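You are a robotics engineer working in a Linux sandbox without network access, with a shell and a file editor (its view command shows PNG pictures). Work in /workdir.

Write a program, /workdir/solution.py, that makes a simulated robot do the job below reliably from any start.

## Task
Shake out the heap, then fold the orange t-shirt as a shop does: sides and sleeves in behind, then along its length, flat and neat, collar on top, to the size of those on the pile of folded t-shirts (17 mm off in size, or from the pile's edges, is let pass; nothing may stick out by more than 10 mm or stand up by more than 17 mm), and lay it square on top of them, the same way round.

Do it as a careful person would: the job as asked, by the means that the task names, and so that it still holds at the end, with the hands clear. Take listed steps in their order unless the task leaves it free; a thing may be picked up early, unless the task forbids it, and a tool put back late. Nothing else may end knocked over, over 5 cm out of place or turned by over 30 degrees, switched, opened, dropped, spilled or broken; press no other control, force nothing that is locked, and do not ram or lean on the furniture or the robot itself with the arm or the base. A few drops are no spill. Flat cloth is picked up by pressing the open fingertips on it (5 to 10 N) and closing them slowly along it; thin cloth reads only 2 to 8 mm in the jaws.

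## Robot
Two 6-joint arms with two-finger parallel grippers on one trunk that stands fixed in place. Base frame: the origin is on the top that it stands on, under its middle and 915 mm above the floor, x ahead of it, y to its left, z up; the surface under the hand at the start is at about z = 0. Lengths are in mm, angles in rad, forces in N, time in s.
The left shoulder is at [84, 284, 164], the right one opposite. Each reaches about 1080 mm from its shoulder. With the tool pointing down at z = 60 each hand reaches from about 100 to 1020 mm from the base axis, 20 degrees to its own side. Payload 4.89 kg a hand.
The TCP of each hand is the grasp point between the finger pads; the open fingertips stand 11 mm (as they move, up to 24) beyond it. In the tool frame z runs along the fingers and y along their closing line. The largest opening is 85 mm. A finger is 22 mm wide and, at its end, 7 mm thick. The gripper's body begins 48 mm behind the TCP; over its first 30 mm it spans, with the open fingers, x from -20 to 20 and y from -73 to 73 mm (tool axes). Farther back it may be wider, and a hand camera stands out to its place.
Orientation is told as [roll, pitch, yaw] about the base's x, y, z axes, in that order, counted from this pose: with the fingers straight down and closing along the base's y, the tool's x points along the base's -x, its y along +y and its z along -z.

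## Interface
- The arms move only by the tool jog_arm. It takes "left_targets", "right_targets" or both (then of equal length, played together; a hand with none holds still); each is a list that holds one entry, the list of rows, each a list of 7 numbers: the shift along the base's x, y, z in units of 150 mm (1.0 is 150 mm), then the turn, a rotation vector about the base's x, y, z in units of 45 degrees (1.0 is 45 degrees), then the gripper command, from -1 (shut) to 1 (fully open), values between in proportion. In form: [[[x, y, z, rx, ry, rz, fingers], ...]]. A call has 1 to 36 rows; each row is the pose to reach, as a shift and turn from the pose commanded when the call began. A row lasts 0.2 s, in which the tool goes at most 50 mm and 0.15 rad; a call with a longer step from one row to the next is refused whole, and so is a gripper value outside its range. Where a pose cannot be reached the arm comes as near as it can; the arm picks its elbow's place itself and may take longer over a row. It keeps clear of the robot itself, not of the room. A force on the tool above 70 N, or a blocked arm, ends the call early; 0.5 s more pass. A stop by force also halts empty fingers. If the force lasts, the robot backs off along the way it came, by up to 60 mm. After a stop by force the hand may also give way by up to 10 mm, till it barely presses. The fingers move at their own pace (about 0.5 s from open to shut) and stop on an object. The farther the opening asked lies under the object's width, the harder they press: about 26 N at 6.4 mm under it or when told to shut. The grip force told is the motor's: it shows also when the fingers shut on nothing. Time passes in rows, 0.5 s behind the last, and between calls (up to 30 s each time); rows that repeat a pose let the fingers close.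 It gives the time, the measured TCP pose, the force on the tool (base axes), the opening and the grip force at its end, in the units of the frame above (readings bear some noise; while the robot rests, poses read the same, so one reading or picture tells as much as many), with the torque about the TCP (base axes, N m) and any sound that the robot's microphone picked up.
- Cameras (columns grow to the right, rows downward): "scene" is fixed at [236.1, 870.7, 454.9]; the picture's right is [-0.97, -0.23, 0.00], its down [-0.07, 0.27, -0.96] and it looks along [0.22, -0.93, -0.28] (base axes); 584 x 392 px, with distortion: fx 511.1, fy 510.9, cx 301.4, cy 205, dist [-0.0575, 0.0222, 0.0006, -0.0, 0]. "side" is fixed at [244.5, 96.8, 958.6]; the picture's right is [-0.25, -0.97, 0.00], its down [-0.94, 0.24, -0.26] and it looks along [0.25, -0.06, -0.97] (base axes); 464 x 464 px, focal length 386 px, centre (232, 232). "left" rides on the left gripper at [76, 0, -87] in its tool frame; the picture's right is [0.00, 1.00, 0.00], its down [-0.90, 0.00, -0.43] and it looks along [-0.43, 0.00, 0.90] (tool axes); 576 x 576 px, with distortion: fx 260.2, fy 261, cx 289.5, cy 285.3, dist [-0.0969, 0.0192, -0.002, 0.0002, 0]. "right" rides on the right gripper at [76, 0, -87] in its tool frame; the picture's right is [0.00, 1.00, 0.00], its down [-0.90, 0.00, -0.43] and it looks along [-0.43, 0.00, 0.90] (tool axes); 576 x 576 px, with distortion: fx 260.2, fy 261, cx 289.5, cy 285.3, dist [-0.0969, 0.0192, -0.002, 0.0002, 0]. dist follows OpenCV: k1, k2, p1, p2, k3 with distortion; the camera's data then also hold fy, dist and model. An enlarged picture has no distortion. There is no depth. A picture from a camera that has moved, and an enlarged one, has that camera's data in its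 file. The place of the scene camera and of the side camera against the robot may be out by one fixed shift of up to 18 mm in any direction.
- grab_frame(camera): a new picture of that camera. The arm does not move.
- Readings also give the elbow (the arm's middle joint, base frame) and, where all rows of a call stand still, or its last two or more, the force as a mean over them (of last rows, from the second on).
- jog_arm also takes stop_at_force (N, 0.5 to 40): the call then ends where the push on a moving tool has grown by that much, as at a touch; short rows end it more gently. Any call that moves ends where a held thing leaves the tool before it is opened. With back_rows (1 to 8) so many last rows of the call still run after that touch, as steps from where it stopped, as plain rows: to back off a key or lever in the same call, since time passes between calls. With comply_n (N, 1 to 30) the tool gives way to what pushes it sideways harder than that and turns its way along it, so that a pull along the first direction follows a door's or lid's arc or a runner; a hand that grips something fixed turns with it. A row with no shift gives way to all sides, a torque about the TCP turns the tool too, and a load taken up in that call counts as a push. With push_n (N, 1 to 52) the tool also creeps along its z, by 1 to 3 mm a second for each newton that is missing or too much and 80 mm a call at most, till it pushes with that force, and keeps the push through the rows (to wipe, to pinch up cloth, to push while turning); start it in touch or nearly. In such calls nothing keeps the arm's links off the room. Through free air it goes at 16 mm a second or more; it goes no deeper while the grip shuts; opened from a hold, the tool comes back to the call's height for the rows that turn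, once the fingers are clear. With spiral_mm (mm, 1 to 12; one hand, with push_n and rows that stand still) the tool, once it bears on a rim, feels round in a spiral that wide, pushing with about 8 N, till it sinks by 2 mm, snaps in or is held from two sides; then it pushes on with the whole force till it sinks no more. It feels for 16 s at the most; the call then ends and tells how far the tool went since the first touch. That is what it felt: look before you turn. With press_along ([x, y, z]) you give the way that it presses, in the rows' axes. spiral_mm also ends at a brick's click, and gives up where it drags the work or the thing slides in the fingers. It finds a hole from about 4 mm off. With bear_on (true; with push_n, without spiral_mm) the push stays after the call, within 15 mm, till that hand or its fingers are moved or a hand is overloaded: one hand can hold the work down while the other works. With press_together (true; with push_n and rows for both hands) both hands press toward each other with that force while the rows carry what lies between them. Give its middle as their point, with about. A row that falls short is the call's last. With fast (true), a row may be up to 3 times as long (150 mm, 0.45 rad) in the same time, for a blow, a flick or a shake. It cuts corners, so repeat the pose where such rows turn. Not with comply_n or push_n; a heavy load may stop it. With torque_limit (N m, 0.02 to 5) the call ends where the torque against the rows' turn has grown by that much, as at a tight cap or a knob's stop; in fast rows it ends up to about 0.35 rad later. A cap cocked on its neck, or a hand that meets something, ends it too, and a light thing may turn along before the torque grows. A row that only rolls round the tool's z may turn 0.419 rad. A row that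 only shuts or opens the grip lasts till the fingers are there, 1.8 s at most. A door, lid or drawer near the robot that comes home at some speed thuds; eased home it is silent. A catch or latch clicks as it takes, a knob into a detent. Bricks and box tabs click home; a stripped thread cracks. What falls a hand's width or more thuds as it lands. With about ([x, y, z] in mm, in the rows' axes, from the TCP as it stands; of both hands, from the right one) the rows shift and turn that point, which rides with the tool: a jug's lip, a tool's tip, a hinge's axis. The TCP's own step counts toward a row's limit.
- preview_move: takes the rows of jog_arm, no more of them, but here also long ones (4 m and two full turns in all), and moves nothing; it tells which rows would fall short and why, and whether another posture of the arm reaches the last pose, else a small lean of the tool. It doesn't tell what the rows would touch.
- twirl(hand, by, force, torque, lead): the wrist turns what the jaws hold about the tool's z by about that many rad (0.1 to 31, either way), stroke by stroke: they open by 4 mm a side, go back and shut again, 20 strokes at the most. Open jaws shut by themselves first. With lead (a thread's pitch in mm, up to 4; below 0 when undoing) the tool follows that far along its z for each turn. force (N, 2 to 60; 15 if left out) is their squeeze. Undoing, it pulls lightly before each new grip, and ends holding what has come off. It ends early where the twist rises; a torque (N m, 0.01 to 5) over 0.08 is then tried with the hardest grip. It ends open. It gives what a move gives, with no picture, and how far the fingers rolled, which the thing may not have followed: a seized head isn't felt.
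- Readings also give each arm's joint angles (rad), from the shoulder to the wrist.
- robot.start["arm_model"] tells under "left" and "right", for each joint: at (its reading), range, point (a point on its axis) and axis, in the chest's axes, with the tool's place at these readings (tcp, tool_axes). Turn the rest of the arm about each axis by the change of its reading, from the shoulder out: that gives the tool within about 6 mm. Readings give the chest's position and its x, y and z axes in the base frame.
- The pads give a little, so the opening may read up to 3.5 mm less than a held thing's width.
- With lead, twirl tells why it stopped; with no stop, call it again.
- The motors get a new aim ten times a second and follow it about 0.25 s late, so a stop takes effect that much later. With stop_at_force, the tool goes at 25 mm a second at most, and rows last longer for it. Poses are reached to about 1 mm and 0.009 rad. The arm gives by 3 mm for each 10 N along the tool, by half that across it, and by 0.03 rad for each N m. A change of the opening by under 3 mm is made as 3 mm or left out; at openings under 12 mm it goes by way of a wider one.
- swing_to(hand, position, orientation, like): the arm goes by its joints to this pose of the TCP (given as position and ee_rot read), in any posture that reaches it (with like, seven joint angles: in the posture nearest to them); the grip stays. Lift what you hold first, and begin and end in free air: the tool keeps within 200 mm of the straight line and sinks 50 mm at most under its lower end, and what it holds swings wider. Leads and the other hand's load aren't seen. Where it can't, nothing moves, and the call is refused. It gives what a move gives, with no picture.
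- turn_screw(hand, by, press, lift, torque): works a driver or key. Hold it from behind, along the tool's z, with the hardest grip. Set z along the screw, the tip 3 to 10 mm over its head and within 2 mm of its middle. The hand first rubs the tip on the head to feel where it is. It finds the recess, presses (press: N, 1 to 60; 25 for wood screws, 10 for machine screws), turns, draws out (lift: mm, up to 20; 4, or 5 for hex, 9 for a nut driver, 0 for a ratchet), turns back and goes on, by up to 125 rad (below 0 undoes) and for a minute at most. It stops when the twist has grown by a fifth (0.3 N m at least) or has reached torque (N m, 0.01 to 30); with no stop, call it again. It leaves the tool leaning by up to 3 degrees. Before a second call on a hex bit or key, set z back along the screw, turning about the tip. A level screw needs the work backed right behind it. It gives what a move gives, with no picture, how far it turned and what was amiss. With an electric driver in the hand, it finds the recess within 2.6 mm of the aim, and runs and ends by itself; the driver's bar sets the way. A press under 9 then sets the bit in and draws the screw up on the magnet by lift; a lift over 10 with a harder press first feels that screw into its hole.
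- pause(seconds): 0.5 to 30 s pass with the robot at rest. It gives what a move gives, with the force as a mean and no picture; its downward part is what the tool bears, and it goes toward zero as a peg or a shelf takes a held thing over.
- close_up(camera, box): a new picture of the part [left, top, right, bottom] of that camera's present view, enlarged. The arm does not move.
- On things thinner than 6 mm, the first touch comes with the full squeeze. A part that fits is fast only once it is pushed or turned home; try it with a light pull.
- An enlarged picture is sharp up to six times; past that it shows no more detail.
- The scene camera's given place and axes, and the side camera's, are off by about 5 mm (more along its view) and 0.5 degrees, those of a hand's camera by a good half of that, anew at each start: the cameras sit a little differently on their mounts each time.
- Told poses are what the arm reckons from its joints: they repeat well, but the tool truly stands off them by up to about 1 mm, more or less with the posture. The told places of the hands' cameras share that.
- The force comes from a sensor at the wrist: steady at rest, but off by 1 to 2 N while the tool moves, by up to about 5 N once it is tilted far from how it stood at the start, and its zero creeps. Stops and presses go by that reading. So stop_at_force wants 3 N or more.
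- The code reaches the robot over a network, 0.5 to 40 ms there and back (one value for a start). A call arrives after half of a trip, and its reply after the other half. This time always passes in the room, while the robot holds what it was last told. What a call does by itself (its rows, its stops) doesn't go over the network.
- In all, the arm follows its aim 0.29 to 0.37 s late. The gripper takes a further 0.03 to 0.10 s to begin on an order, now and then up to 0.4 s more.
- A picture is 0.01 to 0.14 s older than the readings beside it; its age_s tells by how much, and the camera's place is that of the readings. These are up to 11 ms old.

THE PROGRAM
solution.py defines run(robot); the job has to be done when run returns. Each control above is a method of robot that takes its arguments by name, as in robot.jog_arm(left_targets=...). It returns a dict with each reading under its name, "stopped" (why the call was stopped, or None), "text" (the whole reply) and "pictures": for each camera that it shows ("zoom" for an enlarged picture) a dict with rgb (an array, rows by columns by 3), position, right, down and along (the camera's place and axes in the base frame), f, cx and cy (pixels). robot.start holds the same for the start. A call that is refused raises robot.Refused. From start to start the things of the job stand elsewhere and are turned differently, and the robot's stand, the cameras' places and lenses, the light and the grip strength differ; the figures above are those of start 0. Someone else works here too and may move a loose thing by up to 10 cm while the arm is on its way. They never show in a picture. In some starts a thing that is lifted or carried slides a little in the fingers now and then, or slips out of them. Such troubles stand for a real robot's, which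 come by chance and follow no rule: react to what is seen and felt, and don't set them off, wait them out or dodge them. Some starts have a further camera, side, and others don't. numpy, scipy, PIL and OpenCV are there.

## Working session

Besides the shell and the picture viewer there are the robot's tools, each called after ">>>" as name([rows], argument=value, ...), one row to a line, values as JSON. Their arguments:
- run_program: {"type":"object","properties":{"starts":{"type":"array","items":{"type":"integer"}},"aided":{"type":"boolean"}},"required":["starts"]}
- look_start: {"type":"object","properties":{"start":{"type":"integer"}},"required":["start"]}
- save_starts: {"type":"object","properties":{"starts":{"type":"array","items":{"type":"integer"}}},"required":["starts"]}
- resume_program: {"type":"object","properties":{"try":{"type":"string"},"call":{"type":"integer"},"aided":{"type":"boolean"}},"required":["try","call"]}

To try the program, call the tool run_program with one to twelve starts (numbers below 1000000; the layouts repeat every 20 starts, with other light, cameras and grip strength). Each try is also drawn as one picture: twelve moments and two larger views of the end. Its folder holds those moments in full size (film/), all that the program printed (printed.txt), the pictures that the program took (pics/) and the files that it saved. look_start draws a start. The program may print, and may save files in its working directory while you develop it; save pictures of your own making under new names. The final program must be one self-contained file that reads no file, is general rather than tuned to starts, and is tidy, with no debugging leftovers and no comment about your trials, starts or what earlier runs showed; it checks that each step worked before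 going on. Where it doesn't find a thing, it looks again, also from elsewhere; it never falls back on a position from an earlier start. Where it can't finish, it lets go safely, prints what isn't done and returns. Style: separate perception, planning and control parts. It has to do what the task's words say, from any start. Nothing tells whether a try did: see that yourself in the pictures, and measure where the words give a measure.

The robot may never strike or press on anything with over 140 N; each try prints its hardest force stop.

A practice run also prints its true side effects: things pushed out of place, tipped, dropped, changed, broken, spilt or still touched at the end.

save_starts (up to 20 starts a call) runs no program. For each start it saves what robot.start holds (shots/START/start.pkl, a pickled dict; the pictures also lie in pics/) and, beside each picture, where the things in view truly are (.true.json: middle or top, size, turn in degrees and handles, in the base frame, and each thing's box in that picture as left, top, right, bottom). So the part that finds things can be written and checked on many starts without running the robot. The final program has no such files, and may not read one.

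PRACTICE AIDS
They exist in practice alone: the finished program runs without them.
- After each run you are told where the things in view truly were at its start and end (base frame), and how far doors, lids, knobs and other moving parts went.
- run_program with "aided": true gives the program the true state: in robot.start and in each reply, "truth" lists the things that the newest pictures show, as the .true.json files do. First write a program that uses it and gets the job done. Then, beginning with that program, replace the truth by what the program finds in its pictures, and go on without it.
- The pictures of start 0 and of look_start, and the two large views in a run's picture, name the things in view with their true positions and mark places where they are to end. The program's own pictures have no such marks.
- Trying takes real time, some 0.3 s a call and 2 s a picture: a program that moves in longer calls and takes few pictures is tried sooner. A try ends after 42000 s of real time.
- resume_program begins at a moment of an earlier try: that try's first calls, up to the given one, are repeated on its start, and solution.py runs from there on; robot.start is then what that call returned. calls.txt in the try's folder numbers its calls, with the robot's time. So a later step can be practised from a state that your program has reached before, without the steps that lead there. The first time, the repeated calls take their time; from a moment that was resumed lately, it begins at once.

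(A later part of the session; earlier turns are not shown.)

```bash
cd /workdir && cat src/a_base.py src/b_cam.py
```

```text
"""Shake out a heaped t-shirt, fold it as a shop does and lay it on the pile.

Lengths are in mm and angles in rad, in the robot's base frame.
"""
import copy
import itertools
import re

import cv2
import numpy as np
from scipy import ndimage as ndi
from scipy.optimize import least_squares
from scipy.spatial import cKDTree
from scipy.spatial.transform import Rotation

HANDS = ("left", "right")
SIDE = {"left": 1, "right": -1}
OTHER = {"left": "right", "right": "left"}


class Setback(Exception):
    """A step did not work out."""


def unit(v):
    return np.asarray(v, float) / (np.linalg.norm(v) + 1e-12)


def normal(v):
    return np.array([-v[1], v[0]])


def heading(v):
    return np.arctan2(v[1], v[0])


def wrap(angle):
    return (angle + np.pi) % (2 * np.pi) - np.pi


def turn(angle):
    c, s = np.cos(angle), np.sin(angle)
    return np.array([[c, -s], [s, c]])


# ---------------------------------------------------------------- perception

def project(picture, points):
    """The pixels of points in a picture; far outside it for points that it cannot show."""
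    d = np.asarray(points, float) - picture["position"]
    depth = d @ np.asarray(picture["along"], float)
    x, y = (d @ np.asarray(picture[axis], float) / np.maximum(depth, 1.0) for axis in ("right", "down"))
    r2 = x * x + y * y
    hidden = (depth <= 1) | (r2 > 3.5)
    if picture.get("dist") is not None:
        k1, k2, p1, p2, k3 = picture["dist"]
        k = 1 + r2 * (k1 + r2 * (k2 + r2 * k3))
        x, y = x * k + 2 * p1 * x * y + p2 * (r2 + 2 * x * x), y * k + p1 * (r2 + 2 * y * y) + 2 * p2 * x * y
    pixels = np.stack([picture["f"] * x + picture["cx"], picture.get("fy", picture["f"]) * y + picture["cy"]], -1)
    return np.where(hidden[..., None], -1e4, pixels)


class Grid:
    """A part of the counter, divided into cells, as seen from straight above."""

    CELL = 2.0

    def __init__(self, x_range, y_range):
        self.corner = np.array([x_range[1], y_range[1]], float)
        self.shape = (int(np.ptp(x_range) / self.CELL), int(np.ptp(y_range) / self.CELL))
        self.points = self.corner - self.CELL * np.moveaxis(np.indices(self.shape), 0, -1)

    def cells(self, points):
        return (self.corner - points) / self.CELL

    def view(self, picture, z):
        """The picture laid on the level z, and its tones against the counter's: green to red, blue to red, red."""
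        pixels = project(picture, np.dstack([self.points, np.full(self.shape, z)])).astype(np.float32)
        rgb = cv2.remap(np.ascontiguousarray(picture["rgb"]), pixels[..., 0], pixels[..., 1], cv2.INTER_LINEAR)
        seen = rgb.sum(-1) > 45
        tones = np.log(rgb + 3.0) @ np.array([[-1, -1, 1], [1, 0, 0], [0, 1, 0]])
        counter = tones[seen & (tones[..., 0] > -0.5) & (tones[..., 0] < -0.1)]
        return rgb, tones - (np.median(counter, 0) if len(counter) else 0), seen

    def depth(self, mask):
        """How far each cell lies inside a region; negative outside."""
        inner, outer = (cv2.distanceTransform(m.astype(np.uint8), cv2.DIST_L2, 5) for m in (mask, ~mask))
        return np.where(mask, inner - 0.5, 0.5 - outer).clip(-200, 200) * self.CELL


def largest(mask):
    count, labels, stats, _ = cv2.connectedComponentsWithStats(mask.astype(np.uint8))
    return labels == 1 + np.argmax(stats[1:, cv2.CC_STAT_AREA]) if count > 1 else mask


def resample(ring, step):
    """Evenly spaced points round a closed outline, counter-clockwise, and their outward normals."""
    if cv2.contourArea(ring.astype(np.float32), True) < 0:
        ring = ring[::-1]
    ring = np.vstack([ring, ring[:1]])
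    run = np.r_[0, np.cumsum(np.linalg.norm(np.diff(ring, axis=0), axis=1))]
    at = np.arange(0, run[-1] - step / 2, step)
    points = np.stack([np.interp(at, run, ring[:, k]) for k in (0, 1)], 1)
    along = np.roll(points, -2, 0) - np.roll(points, 2, 0)
    along /= np.linalg.norm(along, axis=1, keepdims=True) + 1e-9
    return points, np.stack([along[:, 1], -along[:, 0]], 1)


class Outline:
    """The orange shirt's silhouette on a level, from one picture or several."""

    def __init__(self, pictures, grid, z=3.0):
        self.grid, total, weight, printed = grid, 0.0, 1e-6, False
        for picture in pictures:
            self.rgb, tones, seen = grid.view(picture, z)
            green, blue = tones[..., 0], tones[..., 1]
            orange = ndi.binary_opening(seen & (green < -0.27) & (blue < -0.25), np.ones((2, 2)))
            nearby = ndi.binary_fill_holes(grid.depth(grid.depth(orange) > -50) > 50)
            ink = ndi.binary_opening(seen & nearby & ~orange & ((blue > 0.35) | (blue < -0.4)), np.ones((3, 3)))
            cloth = ndi.binary_fill_holes(largest(orange | (nearby & (grid.depth(ink) > -12))))
            total = total + seen * grid.depth(cloth).clip(-15, 15)
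            weight = weight + seen
            printed = printed | ((grid.depth(cloth) > 5) & (blue > 0.1))
        self.mask = ndi.binary_fill_holes(largest(total / weight > 0))
        self.points = grid.points[self.mask]
        self.area = len(self.points) * grid.CELL ** 2
        if self.area < 6000:
            raise Setback("the shirt is not in view")
        self.middle = self.points.mean(0)
        self.print = grid.points[printed & self.mask]
        self.shows_front = len(self.print) > 80
        self.depths = grid.depth(self.mask)
        ring = max(cv2.findContours(self.mask.astype(np.uint8), cv2.RETR_EXTERNAL, cv2.CHAIN_APPROX_NONE)[0], key=len)
        self.edge, self.normals = resample(ndi.gaussian_filter1d(grid.points[ring[:, 0, 1], ring[:, 0, 0]], 1.0, 0, mode="wrap"), 6.0)
        self.edge += self.normals * grid.CELL / 2

    def depth(self, points):
        cells = np.moveaxis(self.grid.cells(np.asarray(points, float)), -1, 0)
        return ndi.map_coordinates(self.depths, cells.reshape(2, -1), order=1, mode="nearest").reshape(cells.shape[1:])

    def rim(self, inside, out, reach=200.0):
        """Where the outline is left on the way from a point inside it in the direction out."""
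        steps = np.arange(0, reach)
        outside = np.nonzero(self.depth(inside + steps[:, None] * out) < 0)[0]
        return inside + out * (steps[outside[0]] if len(outside) else reach)

    def tip(self, point):
        """The outline's point next to a given one, and the way that the cloth points there."""
        end = self.edge[np.argmin(np.linalg.norm(self.edge - point, axis=1))]
        return end, unit(end - self.points[np.linalg.norm(self.points - end, axis=1) < 45].mean(0))

    def sharpest(self):
        """The outline's points, first those that stand out farthest and thinnest."""
        crowd = cKDTree(self.points).query_ball_point(self.edge, 35, return_length=True)
        return self.edge[np.argsort(0.5 * crowd - np.linalg.norm(self.edge - self.middle, axis=1))]


# The flat shirt's pattern: u runs across it, v along it from the collar's top.
HALF_PATTERN = np.array([(157, -436), (159, -300), (165, -182), (208, -189), (252, -107), (138, -42), (51, 0), (30, -11)], float)
PATTERN = np.vstack([HALF_PATTERN, HALF_PATTERN[::-1] * [-1, 1]])
HEM_CORNER, ARMPIT, CUFF, SLEEVE_TIP, SHOULDER = HALF_PATTERN[[0, 2, 3, 4, 5]]
LENGTH = -HEM_CORNER[1]
EDGE, EDGE_NORMALS = resample(PATTERN, 6.0)
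FABRIC = np.array([(u, v) for u in np.arange(-258, 259, 4.0) for v in np.arange(-438, 3, 4.0)
                   if cv2.pointPolygonTest(PATTERN.astype(np.float32), (u, v), False) >= 0])
BODY_EDGE = (abs(EDGE[:, 0]) < 130) | (EDGE[:, 1] < -205)
PRINT = np.array([0.0, -172.0])
CHEST = (abs(FABRIC - PRINT) < [80, 64]).all(1)


class Lay:
    """The pattern placed on the counter and folded along straight lines."""

    def __init__(self, angle, shift, folds=(), matched=0.0):
        self.angle, self.shift, self.folds, self.matched = angle, np.asarray(shift, float), folds, matched
        self.across, self.up = turn(angle).T

    def flat(self, fabric):
        return np.asarray(fabric, float) @ turn(self.angle).T + self.shift

    def own(self, points):
        return (points - self.shift) @ turn(self.angle)

    def place(self, fabric):
        points = self.flat(fabric)
        for out, level in self.folds:
            points = points - np.clip(2 * (points @ out - level) - 6, 0, None)[..., None] * out
        return points

    def layered(self, site, radius):
        """Whether a site of the pattern is folded away, or other parts are folded over or under it."""
        near = np.linalg.norm(self.place(FABRIC) - self.flat(site), axis=1) < radius
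        strangers = np.count_nonzero(near & (np.linalg.norm(FABRIC - site, axis=1) > radius + 20))
        return strangers > 14 or np.linalg.norm(self.place(site) - self.flat(site)) > 10


def likely_lays(outline):
    """Placings of the pattern that many of the outline's points vote for."""
    between = heading(outline.normals.T)[:, None] - heading(EDGE_NORMALS.T)
    pivot, angles = np.array([0, -LENGTH / 2]), np.radians(np.arange(0, 360, 3))
    votes = np.zeros((len(angles), 100, 100), np.float32)
    for k, angle in enumerate(angles):
        i, j = np.nonzero(np.cos(between - angle) > 0.97)
        bins = np.rint((outline.edge[i] - (EDGE[j] - pivot) @ turn(angle).T - outline.middle) / 6 + 50).astype(int)
        np.add.at(votes[k], tuple(bins[((bins >= 0) & (bins < 100)).all(1)].T), 1)
        votes[k] = cv2.GaussianBlur(votes[k], (0, 0), 1.0)
    peaks = np.argwhere((votes == ndi.maximum_filter(votes, (5, 9, 9), mode="wrap")) & (votes > 0.25 * votes.max()))
    peaks = peaks[np.argsort(-votes[tuple(peaks.T)])[:40]]
    return [Lay(angles[k], outline.middle + (np.array([i, j]) - 50) * 6 - turn(angles[k]) @ pivot) for k, i, j in peaks]


def snug(outline, lay):
    """The placing, moved so that the pattern's edge lies best on the outline."""
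    tree = cKDTree(outline.edge)
    for reach in (16, 12, 9, 7, 6):
        points = lay.flat(EDGE)
        distance, nearest = tree.query(points)
        near = (distance < reach) & (((EDGE_NORMALS @ turn(lay.angle).T) * outline.normals[nearest]).sum(1) > 0.8)
        if near.sum() < 8:
            break
        middle, out = points[near].mean(0), outline.normals[nearest[near]]
        arm = points[near] - middle
        slopes = np.c_[out, (arm[:, 0] * out[:, 1] - arm[:, 1] * out[:, 0]) / 100]
        misses = ((outline.edge[nearest[near]] - points[near]) * out).sum(1)
        step = np.linalg.solve(slopes.T @ slopes + 0.5 * np.eye(3), slopes.T @ misses)
        lay = Lay(lay.angle + step[2] / 100, turn(step[2] / 100) @ (lay.shift - middle) + middle + step[:2], (), 6.0 * near.sum())
    return lay


def straight_edges(outline):
    """The outline's straight stretches, which may be folds, as outward normals and levels."""
    lines, ring = [], outline.edge.astype(np.float32)
    for points, slack, least in ((ring, 9, 45), (cv2.convexHull(ring, clockwise=False)[:, 0], 6, 70)):
        corners = cv2.approxPolyDP(points, slack, True)[:, 0]
        for a, b in zip(corners, np.roll(corners, -1, 0)):
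            length, out = np.linalg.norm(b - a), -normal(unit(b - a))
            run = (ring - a) @ unit(b - a)
            near = ring[(run > 0) & (run < length) & (abs((ring - a) @ out) < 25) & (outline.normals @ out > 0.85)]
            if length > least and len(near) > 4:
                line = cv2.fitLine(near, cv2.DIST_HUBER, 0, 0.01, 0.01)[:, 0]
                out = normal(line[:2]) * np.sign(normal(line[:2]) @ out)
                if not any(out @ o > 0.999 and abs(o @ line[2:] - level) < 5 for o, level in lines):
                    lines.append((out, out @ line[2:]))
    return lines


def read_lay(outline):
    """The placing of the pattern, with up to three folds, that explains the outline best."""
    lines, coarse = straight_edges(outline), outline.mask[1::3, 1::3]

    def covered(points):
        cells = np.clip((outline.grid.cells(points - 1) / 3).astype(int), 0, np.array(coarse.shape) - 1)
        mask = np.zeros_like(coarse)
        mask[tuple(cells.T)] = True
        return mask

    def misfit(lay):
        points = lay.place(FABRIC)
        wrong = np.count_nonzero(covered(points) != coarse) + 3 * np.count_nonzero(printed & ~covered(points[CHEST]))
        return 36.0 * wrong + 1200 * len(lay.folds) - 8 * lay.matched

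    def with_folds(lay):
        for _ in range(3):
            edge = lay.place(EDGE)
            folded = [Lay(lay.angle, lay.shift, lay.folds + (line,), lay.matched) for line in lines
                      if (edge @ line[0]).max() > line[1] + 18]
            best = min([lay] + folded, key=misfit)
            if best is lay:
                break
            lay = best
        return lay

    printed = covered(outline.print)
    lays = sorted((snug(outline, lay) for lay in likely_lays(outline)), key=lambda lay: -lay.matched)
    return min(map(with_folds, lays[:20]), key=misfit)


class Block:
    """Something folded to a rectangle: its middle, the way its collar points, its size and top."""

    def __init__(self, middle, up, width, length, top=0.0):
        self.middle, self.up, self.left = middle, up, normal(up)
        self.width, self.length, self.top = width, length, top

    def at(self, along, aside=0.0):
        return self.middle + self.up * along + self.left * aside


def box_round(points, up):
    """The rectangle round points whose length runs about along up, turned to fit their sides."""
    def spans(direction):
        return np.percentile(points @ np.c_[direction, normal(direction)], [1.5, 98.5], axis=0)
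    up = min((turn(a) @ up for a in np.radians(np.arange(-12, 12.1, 0.5))), key=lambda d: np.prod(np.diff(spans(d), axis=0)))
    ends = np.percentile(points @ up, [0.02, 99.98]) + [-1, 1]
    sides = spans(up)[:, 1]
    return Block(up * ends.mean() + normal(up) * sides.mean(), up, np.ptp(sides) / 0.97, np.ptp(ends))


COLLAR_POINTS, ROUNDING = 8.0, 4.0  # what a folded shirt's top face lacks of its whole size


def find_pile(pictures, grid):
    """The top shirt of the pile: the cool-coloured rectangle on which the pictures agree."""
    def region(z):
        views = [grid.view(picture, z) for picture in pictures]
        masks = [ndi.binary_opening(seen & (tones[..., 1] - tones[..., 0] > 0.18) & (tones[..., 1] > 0.4) & (tones[..., 2] < -0.3), np.ones((5, 5)))
                 for _, tones, seen in views]
        count, labels, stats, _ = cv2.connectedComponentsWithStats(np.all(masks, 0).astype(np.uint8))
        for k in np.argsort(-stats[1:, cv2.CC_STAT_AREA]) + 1:
            points = grid.points[labels == k].astype(np.float32)
            size = sorted(cv2.minAreaRect(points)[1])
            if 140 < size[0] and size[1] < 300 and len(points) * grid.CELL ** 2 > 0.8 * np.prod(size):
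                either = ndi.binary_propagation(labels == k, mask=np.any(masks, 0) & (grid.depth(labels == k) > -25))
                return len(points) / either.sum(), z, points, views
        return 0.0, z, None, None

    agreement, level, points, views = max(map(region, np.arange(16.0, 80, 4)), key=lambda found: found[0])
    if agreement < 0.85:
        return None
    _, size, degrees = cv2.minAreaRect(points)
    block = box_round(points, turn(np.radians(degrees) + (size[1] > size[0]) * np.pi / 2)[:, 0])
    along = (points - block.middle) @ block.up
    if np.sum(along > block.length / 2 - 16) > np.sum(along < 16 - block.length / 2):
        block = Block(block.middle, -block.up, block.width, block.length)
    return Block(block.at(COLLAR_POINTS / 2), block.up, block.width + 2 * ROUNDING, block.length + COLLAR_POINTS + ROUNDING, level)


def things_round(pile, pictures, grid):
    """Points on whatever stands beyond the pile, as high as a hand that works there: no picture shows bare counter behind them."""
    along, aside = np.moveaxis((grid.points - pile.middle) @ np.c_[pile.up, pile.left], -1, 0)
    beyond = (along > pile.length / 2 + 8) & (along < pile.length / 2 + 150) & (abs(aside) < pile.width / 2 + 40)
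    points = []
    for z in (110.0, 150.0):
        views = [grid.view(picture, z) for picture in pictures]
        foreign = [seen & ((abs(tones[..., 0] - 0.4 * tones[..., 1]) > 0.17) | (tones[..., 2] < -1)) for _, tones, seen in views]
        filled = ndi.binary_opening(np.all(foreign, 0), np.ones((5, 5)))
        points += [(*point, z) for point in grid.points[beyond & filled & ~ndi.binary_erosion(filled, border_value=1)][::2]]
    return np.reshape(points, (-1, 3))
```

```bash
cd /workdir && cat src/c_arms.py src/d_plan.py
```

```text
# ---------------------------------------------------------------- planning
# A hand's state is [x, y, z, yaw, lean x, lean y, opening]: the fingers point down, turned by
# yaw about the vertical, then swung towards the horizontal direction lean by its length.

TOOL_DOWN = np.diag([-1.0, 1.0, -1.0])
OPEN = 85.0


def state(xy, z, yaw=0.0, opening=OPEN, lean=(0.0, 0.0)):
    return np.array([xy[0], xy[1], z, yaw, lean[0], lean[1], opening], float)


def changed(s, by=(0, 0, 0), **new):
    """A copy of a hand's state, shifted and with some of its parts replaced."""
    s = s.copy()
    s[:len(by)] += by
    for name, value in new.items():
        s[{"xy": slice(0, 2), "z": 2, "yaw": 3, "lean": slice(4, 6), "opening": 6}[name]] = value
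    return s


def attitude(s):
    return Rotation.from_rotvec([s[5], -s[4], 0.0]) * Rotation.from_rotvec([0.0, 0.0, s[3]])


def tip_reach(opening):
    """How far the fingertips stand beyond the tool's point."""
    return float(np.interp(opening, [0, 15, 30, 45, 60, 85], [24.2, 24.2, 23.8, 21.8, 19.0, 10.9]))


def fingertips(point, yaw, lean=(0.0, 0.0), opening=0.0):
    """The state that puts the middle between the fingertips at a point."""
    s = state(point[:2], point[2], yaw, opening, lean)
    return changed(s, attitude(s).apply([0, 0, tip_reach(opening)]))


def gaps(a, a_radii, b, b_radii):
    """The least gap between two sets of capsules, each given by its two ends and its radius."""
    u, v = (a[:, 1] - a[:, 0])[:, None], (b[:, 1] - b[:, 0])[None]
    w = a[:, None, 0] - b[None, :, 0]
    uu, uv, vv = (u * u).sum(-1) + 1e-6, (u * v).sum(-1), (v * v).sum(-1) + 1e-6
    uw, vw = (u * w).sum(-1), (v * w).sum(-1)
    s = np.clip((uv * vw - vv * uw) / (uu * vv - uv * uv + 1e-6), 0, 1)
    t = np.clip((uv * s + vw) / vv, 0, 1)
    s = np.clip((uv * t - uw) / uu, 0, 1)
    return (np.linalg.norm(w + s[..., None] * u - t[..., None] * v, axis=-1) - a_radii[:, None] - b_radii).min(initial=np.inf)


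class Arm:
    """One arm, elbow up, as a chain of capsules."""

    RADII = np.array([62, 60, 50, 58, 42, 42, 42, 42, 26, 22, 16.0])
    POST, POST_RADIUS = np.array([[[0, 0, 0], [0, 0, 900.0]]]), np.array([45.0])
    FAR, LOW = 686.0, 90.0  # the hand does not go both that far ahead and that low: other things stand there

    def __init__(self, start, hand):
        model = start["arm_model"][hand]
        points = np.array(model["point"]) + start["chest position"]
        across = np.array(model["axis"][1])
        self.side, self.base = SIDE[hand], points[0]
        self.upper, self.fore = (np.linalg.norm(np.cross(points[j] - points[i], across)) for i, j in ((1, 3), (3, 4)))
        self.offsets = (points[[1, 4, 5]] - self.base) @ across
        self.things = np.zeros((0, 3))
        self.link = abs((points[6] - points[5]) @ model["axis"][5])
        self.tool = (np.array(model["tcp"]) + start["chest position"] - points[5]) @ model["tool_axes"][2]

    def shape(self, s):
        """The capsules for a hand's state, and the room left to the arm's own limits."""
        p = s[:3]
        x, y, z = (attitude(s).as_matrix() @ TOOL_DOWN).T
        wrist = p - self.tool * z
        radius = np.linalg.norm((wrist - self.base)[:2])
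        azimuth = heading(wrist - self.base) - np.arcsin(np.clip(self.offsets[2] / radius, -1, 1))
        out = np.array([np.cos(azimuth), np.sin(azimuth), 0.0])
        across = np.array([-out[1], out[0], 0.0])
        ahead = unit(np.cross(z, across))
        knee = wrist - self.link * ahead
        r, h = (knee - self.base) @ out, knee[2] - self.base[2]
        span = np.hypot(r, h)
        bend = np.arccos(np.clip((span ** 2 - self.upper ** 2 - self.fore ** 2) / (2 * self.upper * self.fore), -1, 1))
        slope = np.arctan2(r, h) - np.arctan2(self.fore * np.sin(bend), self.upper + self.fore * np.cos(bend))
        elbow = self.base + self.upper * (np.sin(slope) * out + [0, 0, np.cos(slope)])
        root = knee + across * (self.offsets[1] - self.offsets[2])
        offset, knuckle = self.offsets[0] * across, (38 + 0.12 * s[6]) * y
        parts = np.array([
            (self.base * [1, 1, 0], self.base), (self.base, self.base + offset), (self.base + offset, elbow + offset),
            (elbow + offset, elbow), (elbow, root), (root + 15 * self.side * across, knee),
            (knee - 15 * ahead, wrist), (wrist - 15 * z, p - 85 * z),
            (p - 55 * z + knuckle, p - 55 * z - knuckle), (p - 95 * z + 30 * x, p - 95 * z + 76 * x),
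            (p + s[6] / 2 * y, p - s[6] / 2 * y)])
        roll = np.arctan2(-x @ np.cross(ahead, z), -x @ ahead)
        roll = s[3] - azimuth + wrap(roll - s[3] + azimuth)
        room = min(self.upper + self.fore - span + 5, span - 145, radius - abs(self.offsets[2]),
                   200 * (3.05 - abs(roll)), 200 * (slope + 1.6), 100 * (0.95 - abs(z @ across)),
                   gaps(parts[5:], self.RADII[5:], parts[:3], self.RADII[:3]),
                   gaps(parts[2:], self.RADII[2:], self.POST, self.POST_RADIUS) + 10,
                   (parts[4:10, :, 2].min(1) - self.RADII[4:10]).min() + 10,
                   (np.maximum(self.FAR - parts[7:, :, 0], parts[7:, :, 2] - self.LOW) - self.RADII[7:, None]).min(),
                   gaps(parts[6:], self.RADII[6:], np.stack([self.things] * 2, 1), 0.0) + 8)
        return parts, room


def route(start, legs, step):
    """Both hands' rows through the legs. A leg gives states by hand, and may set its "step" or "rows"."""
    rows = {hand: [start[hand]] for hand in HANDS}
    for leg in legs:
        moves = {hand: leg.get(hand, rows[hand][-1]) - rows[hand][-1] for hand in HANDS}
        pace, twist = leg.get("step", step), 0.42 if step > 50 else 0.14
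        need = max(max(np.linalg.norm(m[:3]) / pace, (abs(m[3]) + np.linalg.norm(m[4:6])) / twist) for m in moves.values())
        count = max(int(np.ceil(need - 1e-6)), leg.get("rows", 1))
        for hand in HANDS:
            first = rows[hand][-1]
            rows[hand] += [changed(first + moves[hand] * k / count, opening=(first + moves[hand])[6]) for k in range(1, count + 1)]
    return {hand: np.array(rows[hand][1:]) for hand in HANDS}


class Body:
    """Both arms, for telling how much room a path leaves them."""

    SAFE, AMPLE = 12.0, 24.0

    def __init__(self, start):
        self.arms = {hand: Arm(start, hand) for hand in HANDS}

    def avoid(self, points):
        for arm in self.arms.values():
            arm.things = points

    def strain(self, room):
        return max(self.AMPLE + 4 - room, 0) ** 2 / 100

    def rooms(self, path, lag=1):
        """The room in each row, also if one arm runs so many rows behind the other."""
        shapes = {hand: [self.arms[hand].shape(s) for s in path[hand]] for hand in HANDS}
        rooms, count = [room for hand in HANDS for _, room in shapes[hand]], len(path["left"])
        for i in range(count):
            for j in range(max(i - lag, 0), min(i + lag + 1, count)):
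                rooms.append(gaps(shapes["left"][i][0], Arm.RADII, shapes["right"][j][0], Arm.RADII) + (-5 if i == j else 10))
        return np.array(rooms)

    def room(self, plan):
        legs = plan.legs()
        start = {hand: legs[0].get(hand, parked(hand)) for hand in HANDS}
        return self.rooms(route(start, legs, 90.0), 0).min()

    def safe(self, groups):
        """The safe plans, group by group: those with ample room in their order, then the others by their room."""
        for plans in groups:
            tight = []
            for plan in plans:
                room = self.room(plan)
                if room > self.AMPLE:
                    yield plan
                elif room > self.SAFE:
                    tight.append((room, plan))
            yield from (plan for _, plan in sorted(tight, key=lambda entry: -entry[0]))


MIDDLE = np.array([353.0, 45.0])  # of the free counter between the arms
AHEAD, LEFT = np.eye(2)


def parked(hand):
    return state((380, SIDE[hand] * 430), 430)


def viewpoint(hand):
    return state(MIDDLE + [32, SIDE[hand] * 190], 470)


class Grip:
    """A hold on the cloth's edge: one finger bears on the cloth, the other sweeps the edge up against it."""

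    def __init__(self, edge, out, bite=20.0, gap=12.0, slants=(0.06, 0.06), thickness=1.0, floor=0.0):
        self.anchor, self.out, self.bite, self.opening = edge - bite * out, out, bite, bite + gap
        self.slants, self.thickness, self.floor, self.yaw = slants, thickness, floor, 0.0
        self.lean, self.press = -out * slants[1], 2.0

    def pose(self, share, lift=0.0):
        """The hand's state with that share of the opening left."""
        opening, slant = share * self.opening, np.interp(share, (0.5, 1), self.slants[::-1])
        press = self.press * np.interp(share, (0, 0.25), (0, 1))
        z = self.floor + max((opening + 3) * np.sin(slant), self.thickness) - press
        across = np.r_[self.out * np.cos(slant), -np.sin(slant)]
        return fingertips(np.r_[self.anchor, z + lift] + across * max(opening, 2) / 2, self.yaw, -self.out * slant, opening)

    def hover(self):
        return self.pose(1.0, 45.0)

    def firmer(self):
        grip = copy.copy(self)
        grip.anchor, grip.opening, grip.press = self.anchor - 8 * self.out, self.opening + 10, self.press + 1
        return grip


def with_yaws(grips, spin=0.0):
    """The grips, by hand, with each choice of yaws that lets the fingers close across the edge."""
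    def choices(hand):
        easy = -SIDE[hand] * 0.7 - spin / 2
        first = easy + wrap(2 * (heading(normal(grips[hand].out)) - easy)) / 2
        return first, first - np.pi * np.sign(first - easy + 1e-9)

    for yaws in itertools.product(*map(choices, grips)):
        chosen = {hand: copy.copy(grip) for hand, grip in grips.items()}
        for grip, yaw in zip(chosen.values(), yaws):
            grip.yaw = yaw
        yield chosen


def let_fall(ends, opening, wipe=0.0):
    """Legs that open the outer fingers, so that the held edge falls, and wipe it flat. ends: hand -> point, way, yaw, lean."""
    def leg(onward, lift):
        return {hand: fingertips(point + np.r_[way * (opening / 2 - 2 + onward), lift], yaw, lean, opening)
                for hand, (point, way, yaw, lean) in ends.items()}

    return [{**leg(0, 1), "rows": 3}, *[{**leg(wipe, 1), "step": 14}] * (wipe > 0), {**leg(wipe, 12), "rows": 2}, leg(wipe, 45)]


class Plan:
    """Grips to make, stages of legs to run while holding, each with its step, and legs that let go."""

    def legs(self):
        start = [{hand: grip.pose(1.0, lift) for hand, grip in self.grips.items()} for lift in (45, 0)]
        legs = start + [leg for stage, _ in self.stages() for leg in stage] + self.release()
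        return [{hand: leg[hand] for hand in HANDS if hand in leg} for leg in legs]


class Dangle(Plan):
    """One hand shakes the shirt out in the air and trails it on the counter towards its own side."""

    def __init__(self, grips):
        self.grips, (self.hand,) = grips, grips
        self.end = state((330, SIDE[self.hand] * 300), 60, opening=0)

    def stages(self):
        hand, side = self.hand, SIDE[self.hand]
        lifted = changed(self.grips[hand].pose(0), (0, 0, 150))
        top = state((330, -side * 170), 620, -side * 1.05, 0, turn(-side * 0.96)[:, 0] * 0.78)
        yield [{hand: lifted, "step": 75}, {hand: top, "step": 110}, *({hand: changed(top, (0, 0, dz))} for dz in (60, -70, 60, -70, 60, -40)),
               {hand: changed(top, (0, -side * 50, -80)), "rows": 2}, {hand: self.end, "step": 80}], 140.0

    def release(self):
        return [{self.hand: changed(self.end, opening=50), "rows": 2}, {self.hand: changed(self.end, (0, 0, 60), opening=50)}]


def reaching(hand, point, yaw):
    """The state for fingertips at a point; high up on the other arm's side, the hand leans to reach it."""
    lean = np.interp(-SIDE[hand] * point[1], (80, 280), (0, 0.45)) * np.interp(point[2], (100, 400), (0, 1))
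    return fingertips(point, yaw, lean * np.array([0.4, -SIDE[hand]]))


class Relay(Plan):
    """Both hands lift the shirt, shake it taut between them and trail it flat on the counter.

    A short stroke the other way first turns drooping sleeves and corners to the side that ends on top.
    """

    STROKE, REST = 220.0, 8.0

    def __init__(self, grips, spin, drag, end, hang, span, slide=25.0, stroke=True):
        self.grips, self.spin, self.drag, self.end, self.hang, self.span = grips, spin, drag, end, hang, span
        self.between = grips["left"].anchor - grips["right"].anchor
        self.start = grips["right"].anchor + self.between / 2
        self.touch = np.clip(end - drag * (hang + slide), (135, -300), (600, 270))
        self.stroke = self.STROKE * stroke

    def hands(self, middle, z, share=1.0):
        span = np.linalg.norm(self.between) * (1 - share) + self.span * share
        half = turn(self.spin * share) @ unit(self.between) * span / 2
        return {hand: reaching(hand, np.r_[middle + SIDE[hand] * half, z], grip.yaw + self.spin * share) for hand, grip in self.grips.items()}

    def stages(self):
        over, top = self.touch + self.drag * 200, self.hang + 75
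        yield [self.hands(self.start, 70, 0.0), *(self.hands(self.start + (over - self.start) * k, 70 + (top - 70) * k, k)
                                                  for k in np.linspace(0, 1, 6)[1:])], 110.0
        legs = [self.hands(over, top + dz) for dz in (40, -45, 40, -45, 40, 0)]
        if self.stroke:
            legs += [{**self.hands(over, self.hang + 20), "rows": 3}, {**self.hands(self.touch, self.hang - self.stroke), "step": 70}]
        yield legs + [{**self.hands(self.touch, self.hang + 20), "rows": 5}, {"rows": 2},
                      {**self.hands(self.end - self.drag * 20, 28), "step": 70}, {**self.hands(self.end, self.REST), "rows": 2}], 110.0

    def release(self):
        ends = {}
        for hand, s in self.hands(self.end, 0).items():
            grip = self.grips[hand]
            way = turn(self.spin) @ grip.out
            ends[hand] = np.r_[s[:2], self.REST], way * (-1 if way @ self.drag < -0.7 else 1), s[3], (0, 0)
        return let_fall(ends, 32.0)


def askew(between):
    """How far the line from the right hand to the left one is turned from the robot's own."""
    return wrap(heading(between) - np.pi / 2)


def tip_grip(outline, point):
    return Grip(*outline.tip(point), bite=30.0, gap=16.0)


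def first_relays(grips, held):
    """Relays by two far tips of the shirt; held is the grip, by hand, that is already made."""
    both = {**grips, **held}
    between = both["left"].anchor - both["right"].anchor
    for x in (-108, -93, -78, -58, -38):
        yield [Relay({**both, **chosen}, -askew(between), -AHEAD, MIDDLE + [x, -35], 320.0, np.linalg.norm(between) + 20, stroke=False)
               for chosen in with_yaws(grips, -askew(between))]


def hem_edges(outline, lay):
    """The places to hold the hem, next to its corners; None if a corner does not lie bare."""
    edges = []
    for side in (1, -1):
        site = (HEM_CORNER - [15, 0]) * [side, 1]
        beside = outline.rim(lay.flat((side * 100, 35 - LENGTH)), side * lay.across)
        edges.append(outline.rim(beside - 15 * side * lay.across, -lay.up))
        if lay.layered(site + [-10 * side, 10], 20) and lay.layered(site, 26) or np.linalg.norm(edges[-1] - lay.flat(site)) > 28:
            return None
    return edges


def shoulder_edges(outline, lay, sites, bare):
    """The places on the outline to hold sites on the shoulders; None if they do not lie there, or not bare if asked."""
    edges = [outline.rim(lay.flat(site) - 25 * lay.up, lay.up) for site in sites]
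    for site, edge in zip(sites, edges):
        stretch = lay.flat(EDGE[np.linalg.norm(EDGE - site, axis=1) < 30])
        if np.linalg.norm(edge - lay.flat(site)) > 14 or bare and (lay.layered(site, 26) or np.mean(abs(outline.depth(stretch))) > 8):
            return None
    return edges


def relays(lay, sites, edges, layouts):
    """Relays by two sites on the hem or on the shoulders. A layout is the collar's heading, the middle and whether to turn over."""
    if edges is None:
        return
    sign = 1 if sites[0][1] > -LENGTH / 2 else -1
    from_middle = sign * (np.mean(sites, 0)[1] + LENGTH / 2) - 20
    span = min(np.linalg.norm(sites[0] - sites[1]) + 2, np.linalg.norm(edges[0] - edges[1]) + 20)
    for angle, middle, over in layouts:
        spin, drag = wrap(angle - heading(lay.up) + np.pi * over), sign * turn(angle)[:, 0]
        for slide, order in itertools.product((25.0,) if sign < 0 else (90.0, 40.0), (edges, edges[::-1])):
            first = askew(order[0] - order[1])
            if max(abs(first), abs(first + spin)) < 2.2:
                yield [Relay(grips, spin, drag, middle + drag * from_middle, LENGTH / 2 + from_middle, span, slide)
                       for grips in with_yaws({hand: Grip(edge, sign * lay.up) for hand, edge in zip(HANDS, order)}, spin)]


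def flattening_relays(outline, lay):
    """Relays that bring the shirt nearer to lying flat and face down with its collar towards the robot, best first."""
    def crosswise(easier):
        layouts = [(angle, MIDDLE + shift, over) for angle, shift in ((1.47, [12, 15]), (-1.85, [22, -35])) for over in (False, True)]
        return sorted(layouts, key=lambda layout: abs(wrap(layout[0] - heading(lay.up) + np.pi * layout[2])) - 0.5 * easier * layout[0])

    hem = [(HEM_CORNER - [15, 0]) * [side, 1] for side in (1, -1)]
    yield from relays(lay, hem, hem_edges(outline, lay), [(np.pi, MIDDLE, outline.shows_front)] + crosswise(-1))
    for bare, places in itertools.product((True, False), ((125, -125), (125, -90), (90, -125), (90, -90), (125, -70), (70, -125))):
        sites = [np.array([u, np.interp(abs(u), *HALF_PATTERN[[6, 5, 4]].T)]) for u in places]
        yield from relays(lay, sites, shoulder_edges(outline, lay, sites, bare), crosswise(1))


class Fold(Plan):
    """Both hands turn a part of the shirt over a line and lay it on the rest."""

    def __init__(self, grips, out, level, rest, rise, wipe):
        self.grips, self.out, self.level, self.rest, self.rise, self.wipe = grips, out, level, rest, rise, wipe

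    def point(self, grip, angle):
        radius = grip.anchor @ self.out - self.level
        return np.r_[grip.anchor - self.out * radius * (1 - np.cos(angle)), self.rise * radius * np.sin(angle) + self.rest * angle / np.pi]

    def hands(self, angle):
        return {hand: fingertips(self.point(grip, angle), grip.yaw, grip.lean * np.cos(angle)) for hand, grip in self.grips.items()}

    def stages(self):
        yield [self.hands(angle) for angle in np.linspace(0, np.pi, 11)[1:]], 45.0

    def release(self):
        ends = {hand: (self.point(grip, np.pi), -self.out, grip.yaw, -grip.lean) for hand, grip in self.grips.items()}
        return let_fall(ends, 32.0, self.wipe)


SIDE_LOSS, LENGTH_LOSS = 5.0, 10.0  # a fold's outer edge ends this far short of where the cloth is mirrored
SIDE_REST, LENGTH_REST = 10.0, 14.0
SIDE_WIPE, LENGTH_WIPE = 0.0, 20.0


def side_folds(outline, lay, side, half_width):
    """Folds of one side and its sleeve, held at the hem's corner and at the cuff."""
    out = side * lay.across
    edges = [outline.rim(lay.flat((side * 110, v)), out) for v in (HEM_CORNER[1] + 15, SLEEVE_TIP[1] - 12)]
    yield [Fold(grips, out, lay.shift @ out + half_width + SIDE_LOSS, SIDE_REST, 0.8, SIDE_WIPE) for order in (edges, edges[::-1])
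           for grips in with_yaws({hand: Grip(edge, out) for hand, edge in zip(HANDS, order)})]


def shoulder_corners(outline, block, inset=14.0):
    """Points on the shoulders of a folded shirt, next to its sides, by hand."""
    corners = {}
    for hand in HANDS:
        aside = block.left * np.sign(block.left @ LEFT) * SIDE[hand]
        corners[hand] = outline.rim(outline.rim(block.at(block.length / 2 - 55), aside) - aside * inset, block.up)
    return corners


LENGTH_RISE, LENGTH_BITE = 0.7, 32.0


def length_folds(outline, strip, length):
    """Folds of the collar's half on the hem's half."""
    level = strip.at(strip.length / 2 - length - LENGTH_LOSS) @ strip.up
    grips = {hand: Grip(corner, strip.up, LENGTH_BITE, 14.0, (0.08, 0.12), 3.0) for hand, corner in shoulder_corners(outline, strip).items()}
    for wipe in (LENGTH_WIPE, 0.0):
        yield [Fold(chosen, strip.up, level, LENGTH_REST, LENGTH_RISE, wipe) for chosen in with_yaws(grips)]


class Carry(Plan):
    """Both hands lift the folded shirt by its open end and trail it on the pile.

    Its phase is -3 where it first hangs, -2 beside the pile, -1 over it, 0 at the first touch and 1 when it lies.
    """

    PHASES = np.r_[-3:-0.9:0.5, -0.6, -0.3, 0:1.01:0.125]
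    BITE, SLANTS, THICK, TOUCH, BULGE, ROLL, REST, SAG = 22.0, (0.14, 0.22), 7.0, 0.0, 0.7, 5.0, 11.0, 16.0

    def __init__(self, grips, packet, pile, body):
        self.grips, self.packet, self.pile = grips, packet, pile
        self.spin = wrap(heading(pile.up) - heading(packet.up))
        self.hang = np.mean([(grip.anchor - packet.middle) @ packet.up for grip in grips.values()]) + packet.length / 2
        self.aside = {hand: (grip.anchor - packet.middle) @ packet.left for hand, grip in grips.items()}
        self.places = np.array([packet.at(-packet.length / 2), pile.middle + [30, -170], pile.at(5), pile.at(self.TOUCH - packet.length / 2)])
        leans = [self.fit_leans(body, 1.0, np.zeros((2, 2)), 7)]
        for phase in self.PHASES[-2::-1]:
            leans.insert(0, self.fit_leans(body, phase, leans[0], 3))
        self.path = [{hand: self.hand(hand, phase, lean) for hand, lean in zip(HANDS, pair)} for phase, pair in zip(self.PHASES, leans)]

    def turned(self, phase):
        return self.spin * np.interp(phase, (-3, -1), (0, 1))

    def point(self, phase, aside):
        """A point on the line between the hands, as if they did not lean."""
        place = [np.interp(phase, (-3, -2, -1, 0), part) for part in self.places.T] + turn(self.turned(phase)) @ self.packet.left * aside
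        if phase <= 0:
            return np.r_[place, self.pile.top + self.hang + np.interp(phase, (-0.3, 0), (22, 0))]
        shares = np.array([phase, 1 - phase])
        onward, up = (1 - self.BULGE) * shares + self.BULGE * np.sin(shares * np.pi / 2)
        return np.r_[place + self.pile.up * onward * (self.hang + self.ROLL), self.pile.top + self.REST + up * (self.hang - self.REST)]

    def hand(self, hand, phase, lean):
        point = self.point(phase, self.aside[hand])
        point[:2] -= self.pile.up * self.SAG * np.sin(lean[0]) * np.interp(phase, (0, 1), (1, 0))
        return fingertips(point, self.grips[hand].yaw + self.turned(phase), turn(heading(self.pile.up)) @ lean)

    def fit_leans(self, body, phase, near, spread):
        """Small leans, near the given ones, that keep the arms clear of each other, of things and of the hanging shirt."""
        easy = np.interp(phase, (-2, 0, 1), (0, -0.75, 0))
        edges = np.array([(self.point(phase, aside), self.point(min(phase, 0), aside) - [0, 0, self.hang])
                          for aside in (self.packet.width / 2, -self.packet.width / 2)])
        options = {hand: [] for hand in HANDS}
        for (hand, start), step in itertools.product(zip(HANDS, near), itertools.product(range(-spread, spread + 1), repeat=2)):
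            lean = start + 0.1 * np.array(step)
            poses = [self.hand(hand, phase, lean)]
            if phase == 1:
                poses += [leg[hand] for leg in self.opening({hand: poses[0]})[::2]]
            shapes, rooms = zip(*map(body.arms[hand].shape, poses))
            brush = min(gaps(shapes[0][:3], Arm.RADII[:3], edges, 15.0), 0)
            cost = (lean - (easy, 0)) ** 2 @ (1, 2) + 0.005 * np.dot(step, step) + body.strain(min(rooms)) + brush ** 2 / 300
            options[hand].append((cost, lean, shapes))
        best, least = None, np.inf
        for left, right in sorted(itertools.product(*options.values()), key=lambda pair: pair[0][0] + pair[1][0])[:1500]:
            if left[0] + right[0] > least:
                break
            cost = left[0] + right[0] + body.strain(min(gaps(a, Arm.RADII, b, Arm.RADII) for a, b in zip(left[2], right[2])) - 5)
            if cost < least:
                best, least = (left[1], right[1]), cost
        return best

    def rising(self, share):
        angle = share * np.pi / 2
        shift = np.r_[-self.packet.up * self.hang * (1 - np.cos(angle)), 6 + self.hang * np.sin(angle) * (0.75 + 0.25 * share)]
        return {hand: fingertips(np.r_[grip.anchor, 0] + shift, grip.yaw, grip.lean * (1 - share))
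                for hand, grip in self.grips.items()}

    def opening(self, states):
        return let_fall({hand: (self.point(1, self.aside[hand]), self.pile.up, s[3], s[4:6])
                         for hand, s in states.items()}, 26.0)

    def stages(self):
        yield [*map(self.rising, np.linspace(0, 1, 6)[1:]), self.path[0]], 40.0
        yield self.path[1:5] + [{**leg, "step": 20} for leg in self.path[5:7]], 40.0
        yield [{**self.path[7], "step": 15}] + self.path[8:], 30.0

    def release(self):
        return self.opening(self.path[-1])


def carries(outline, packet, hem, pile, body):
    """Carries by the shoulders and the hem under them, which lies at a point."""
    grips = {hand: Grip(corner, packet.up, np.clip((corner - hem) @ packet.up, 0, 22) + Carry.BITE, 14.0, Carry.SLANTS, Carry.THICK)
             for hand, corner in shoulder_corners(outline, packet).items()}
    yield (Carry(chosen, packet, pile, body) for chosen in with_yaws(grips))
```

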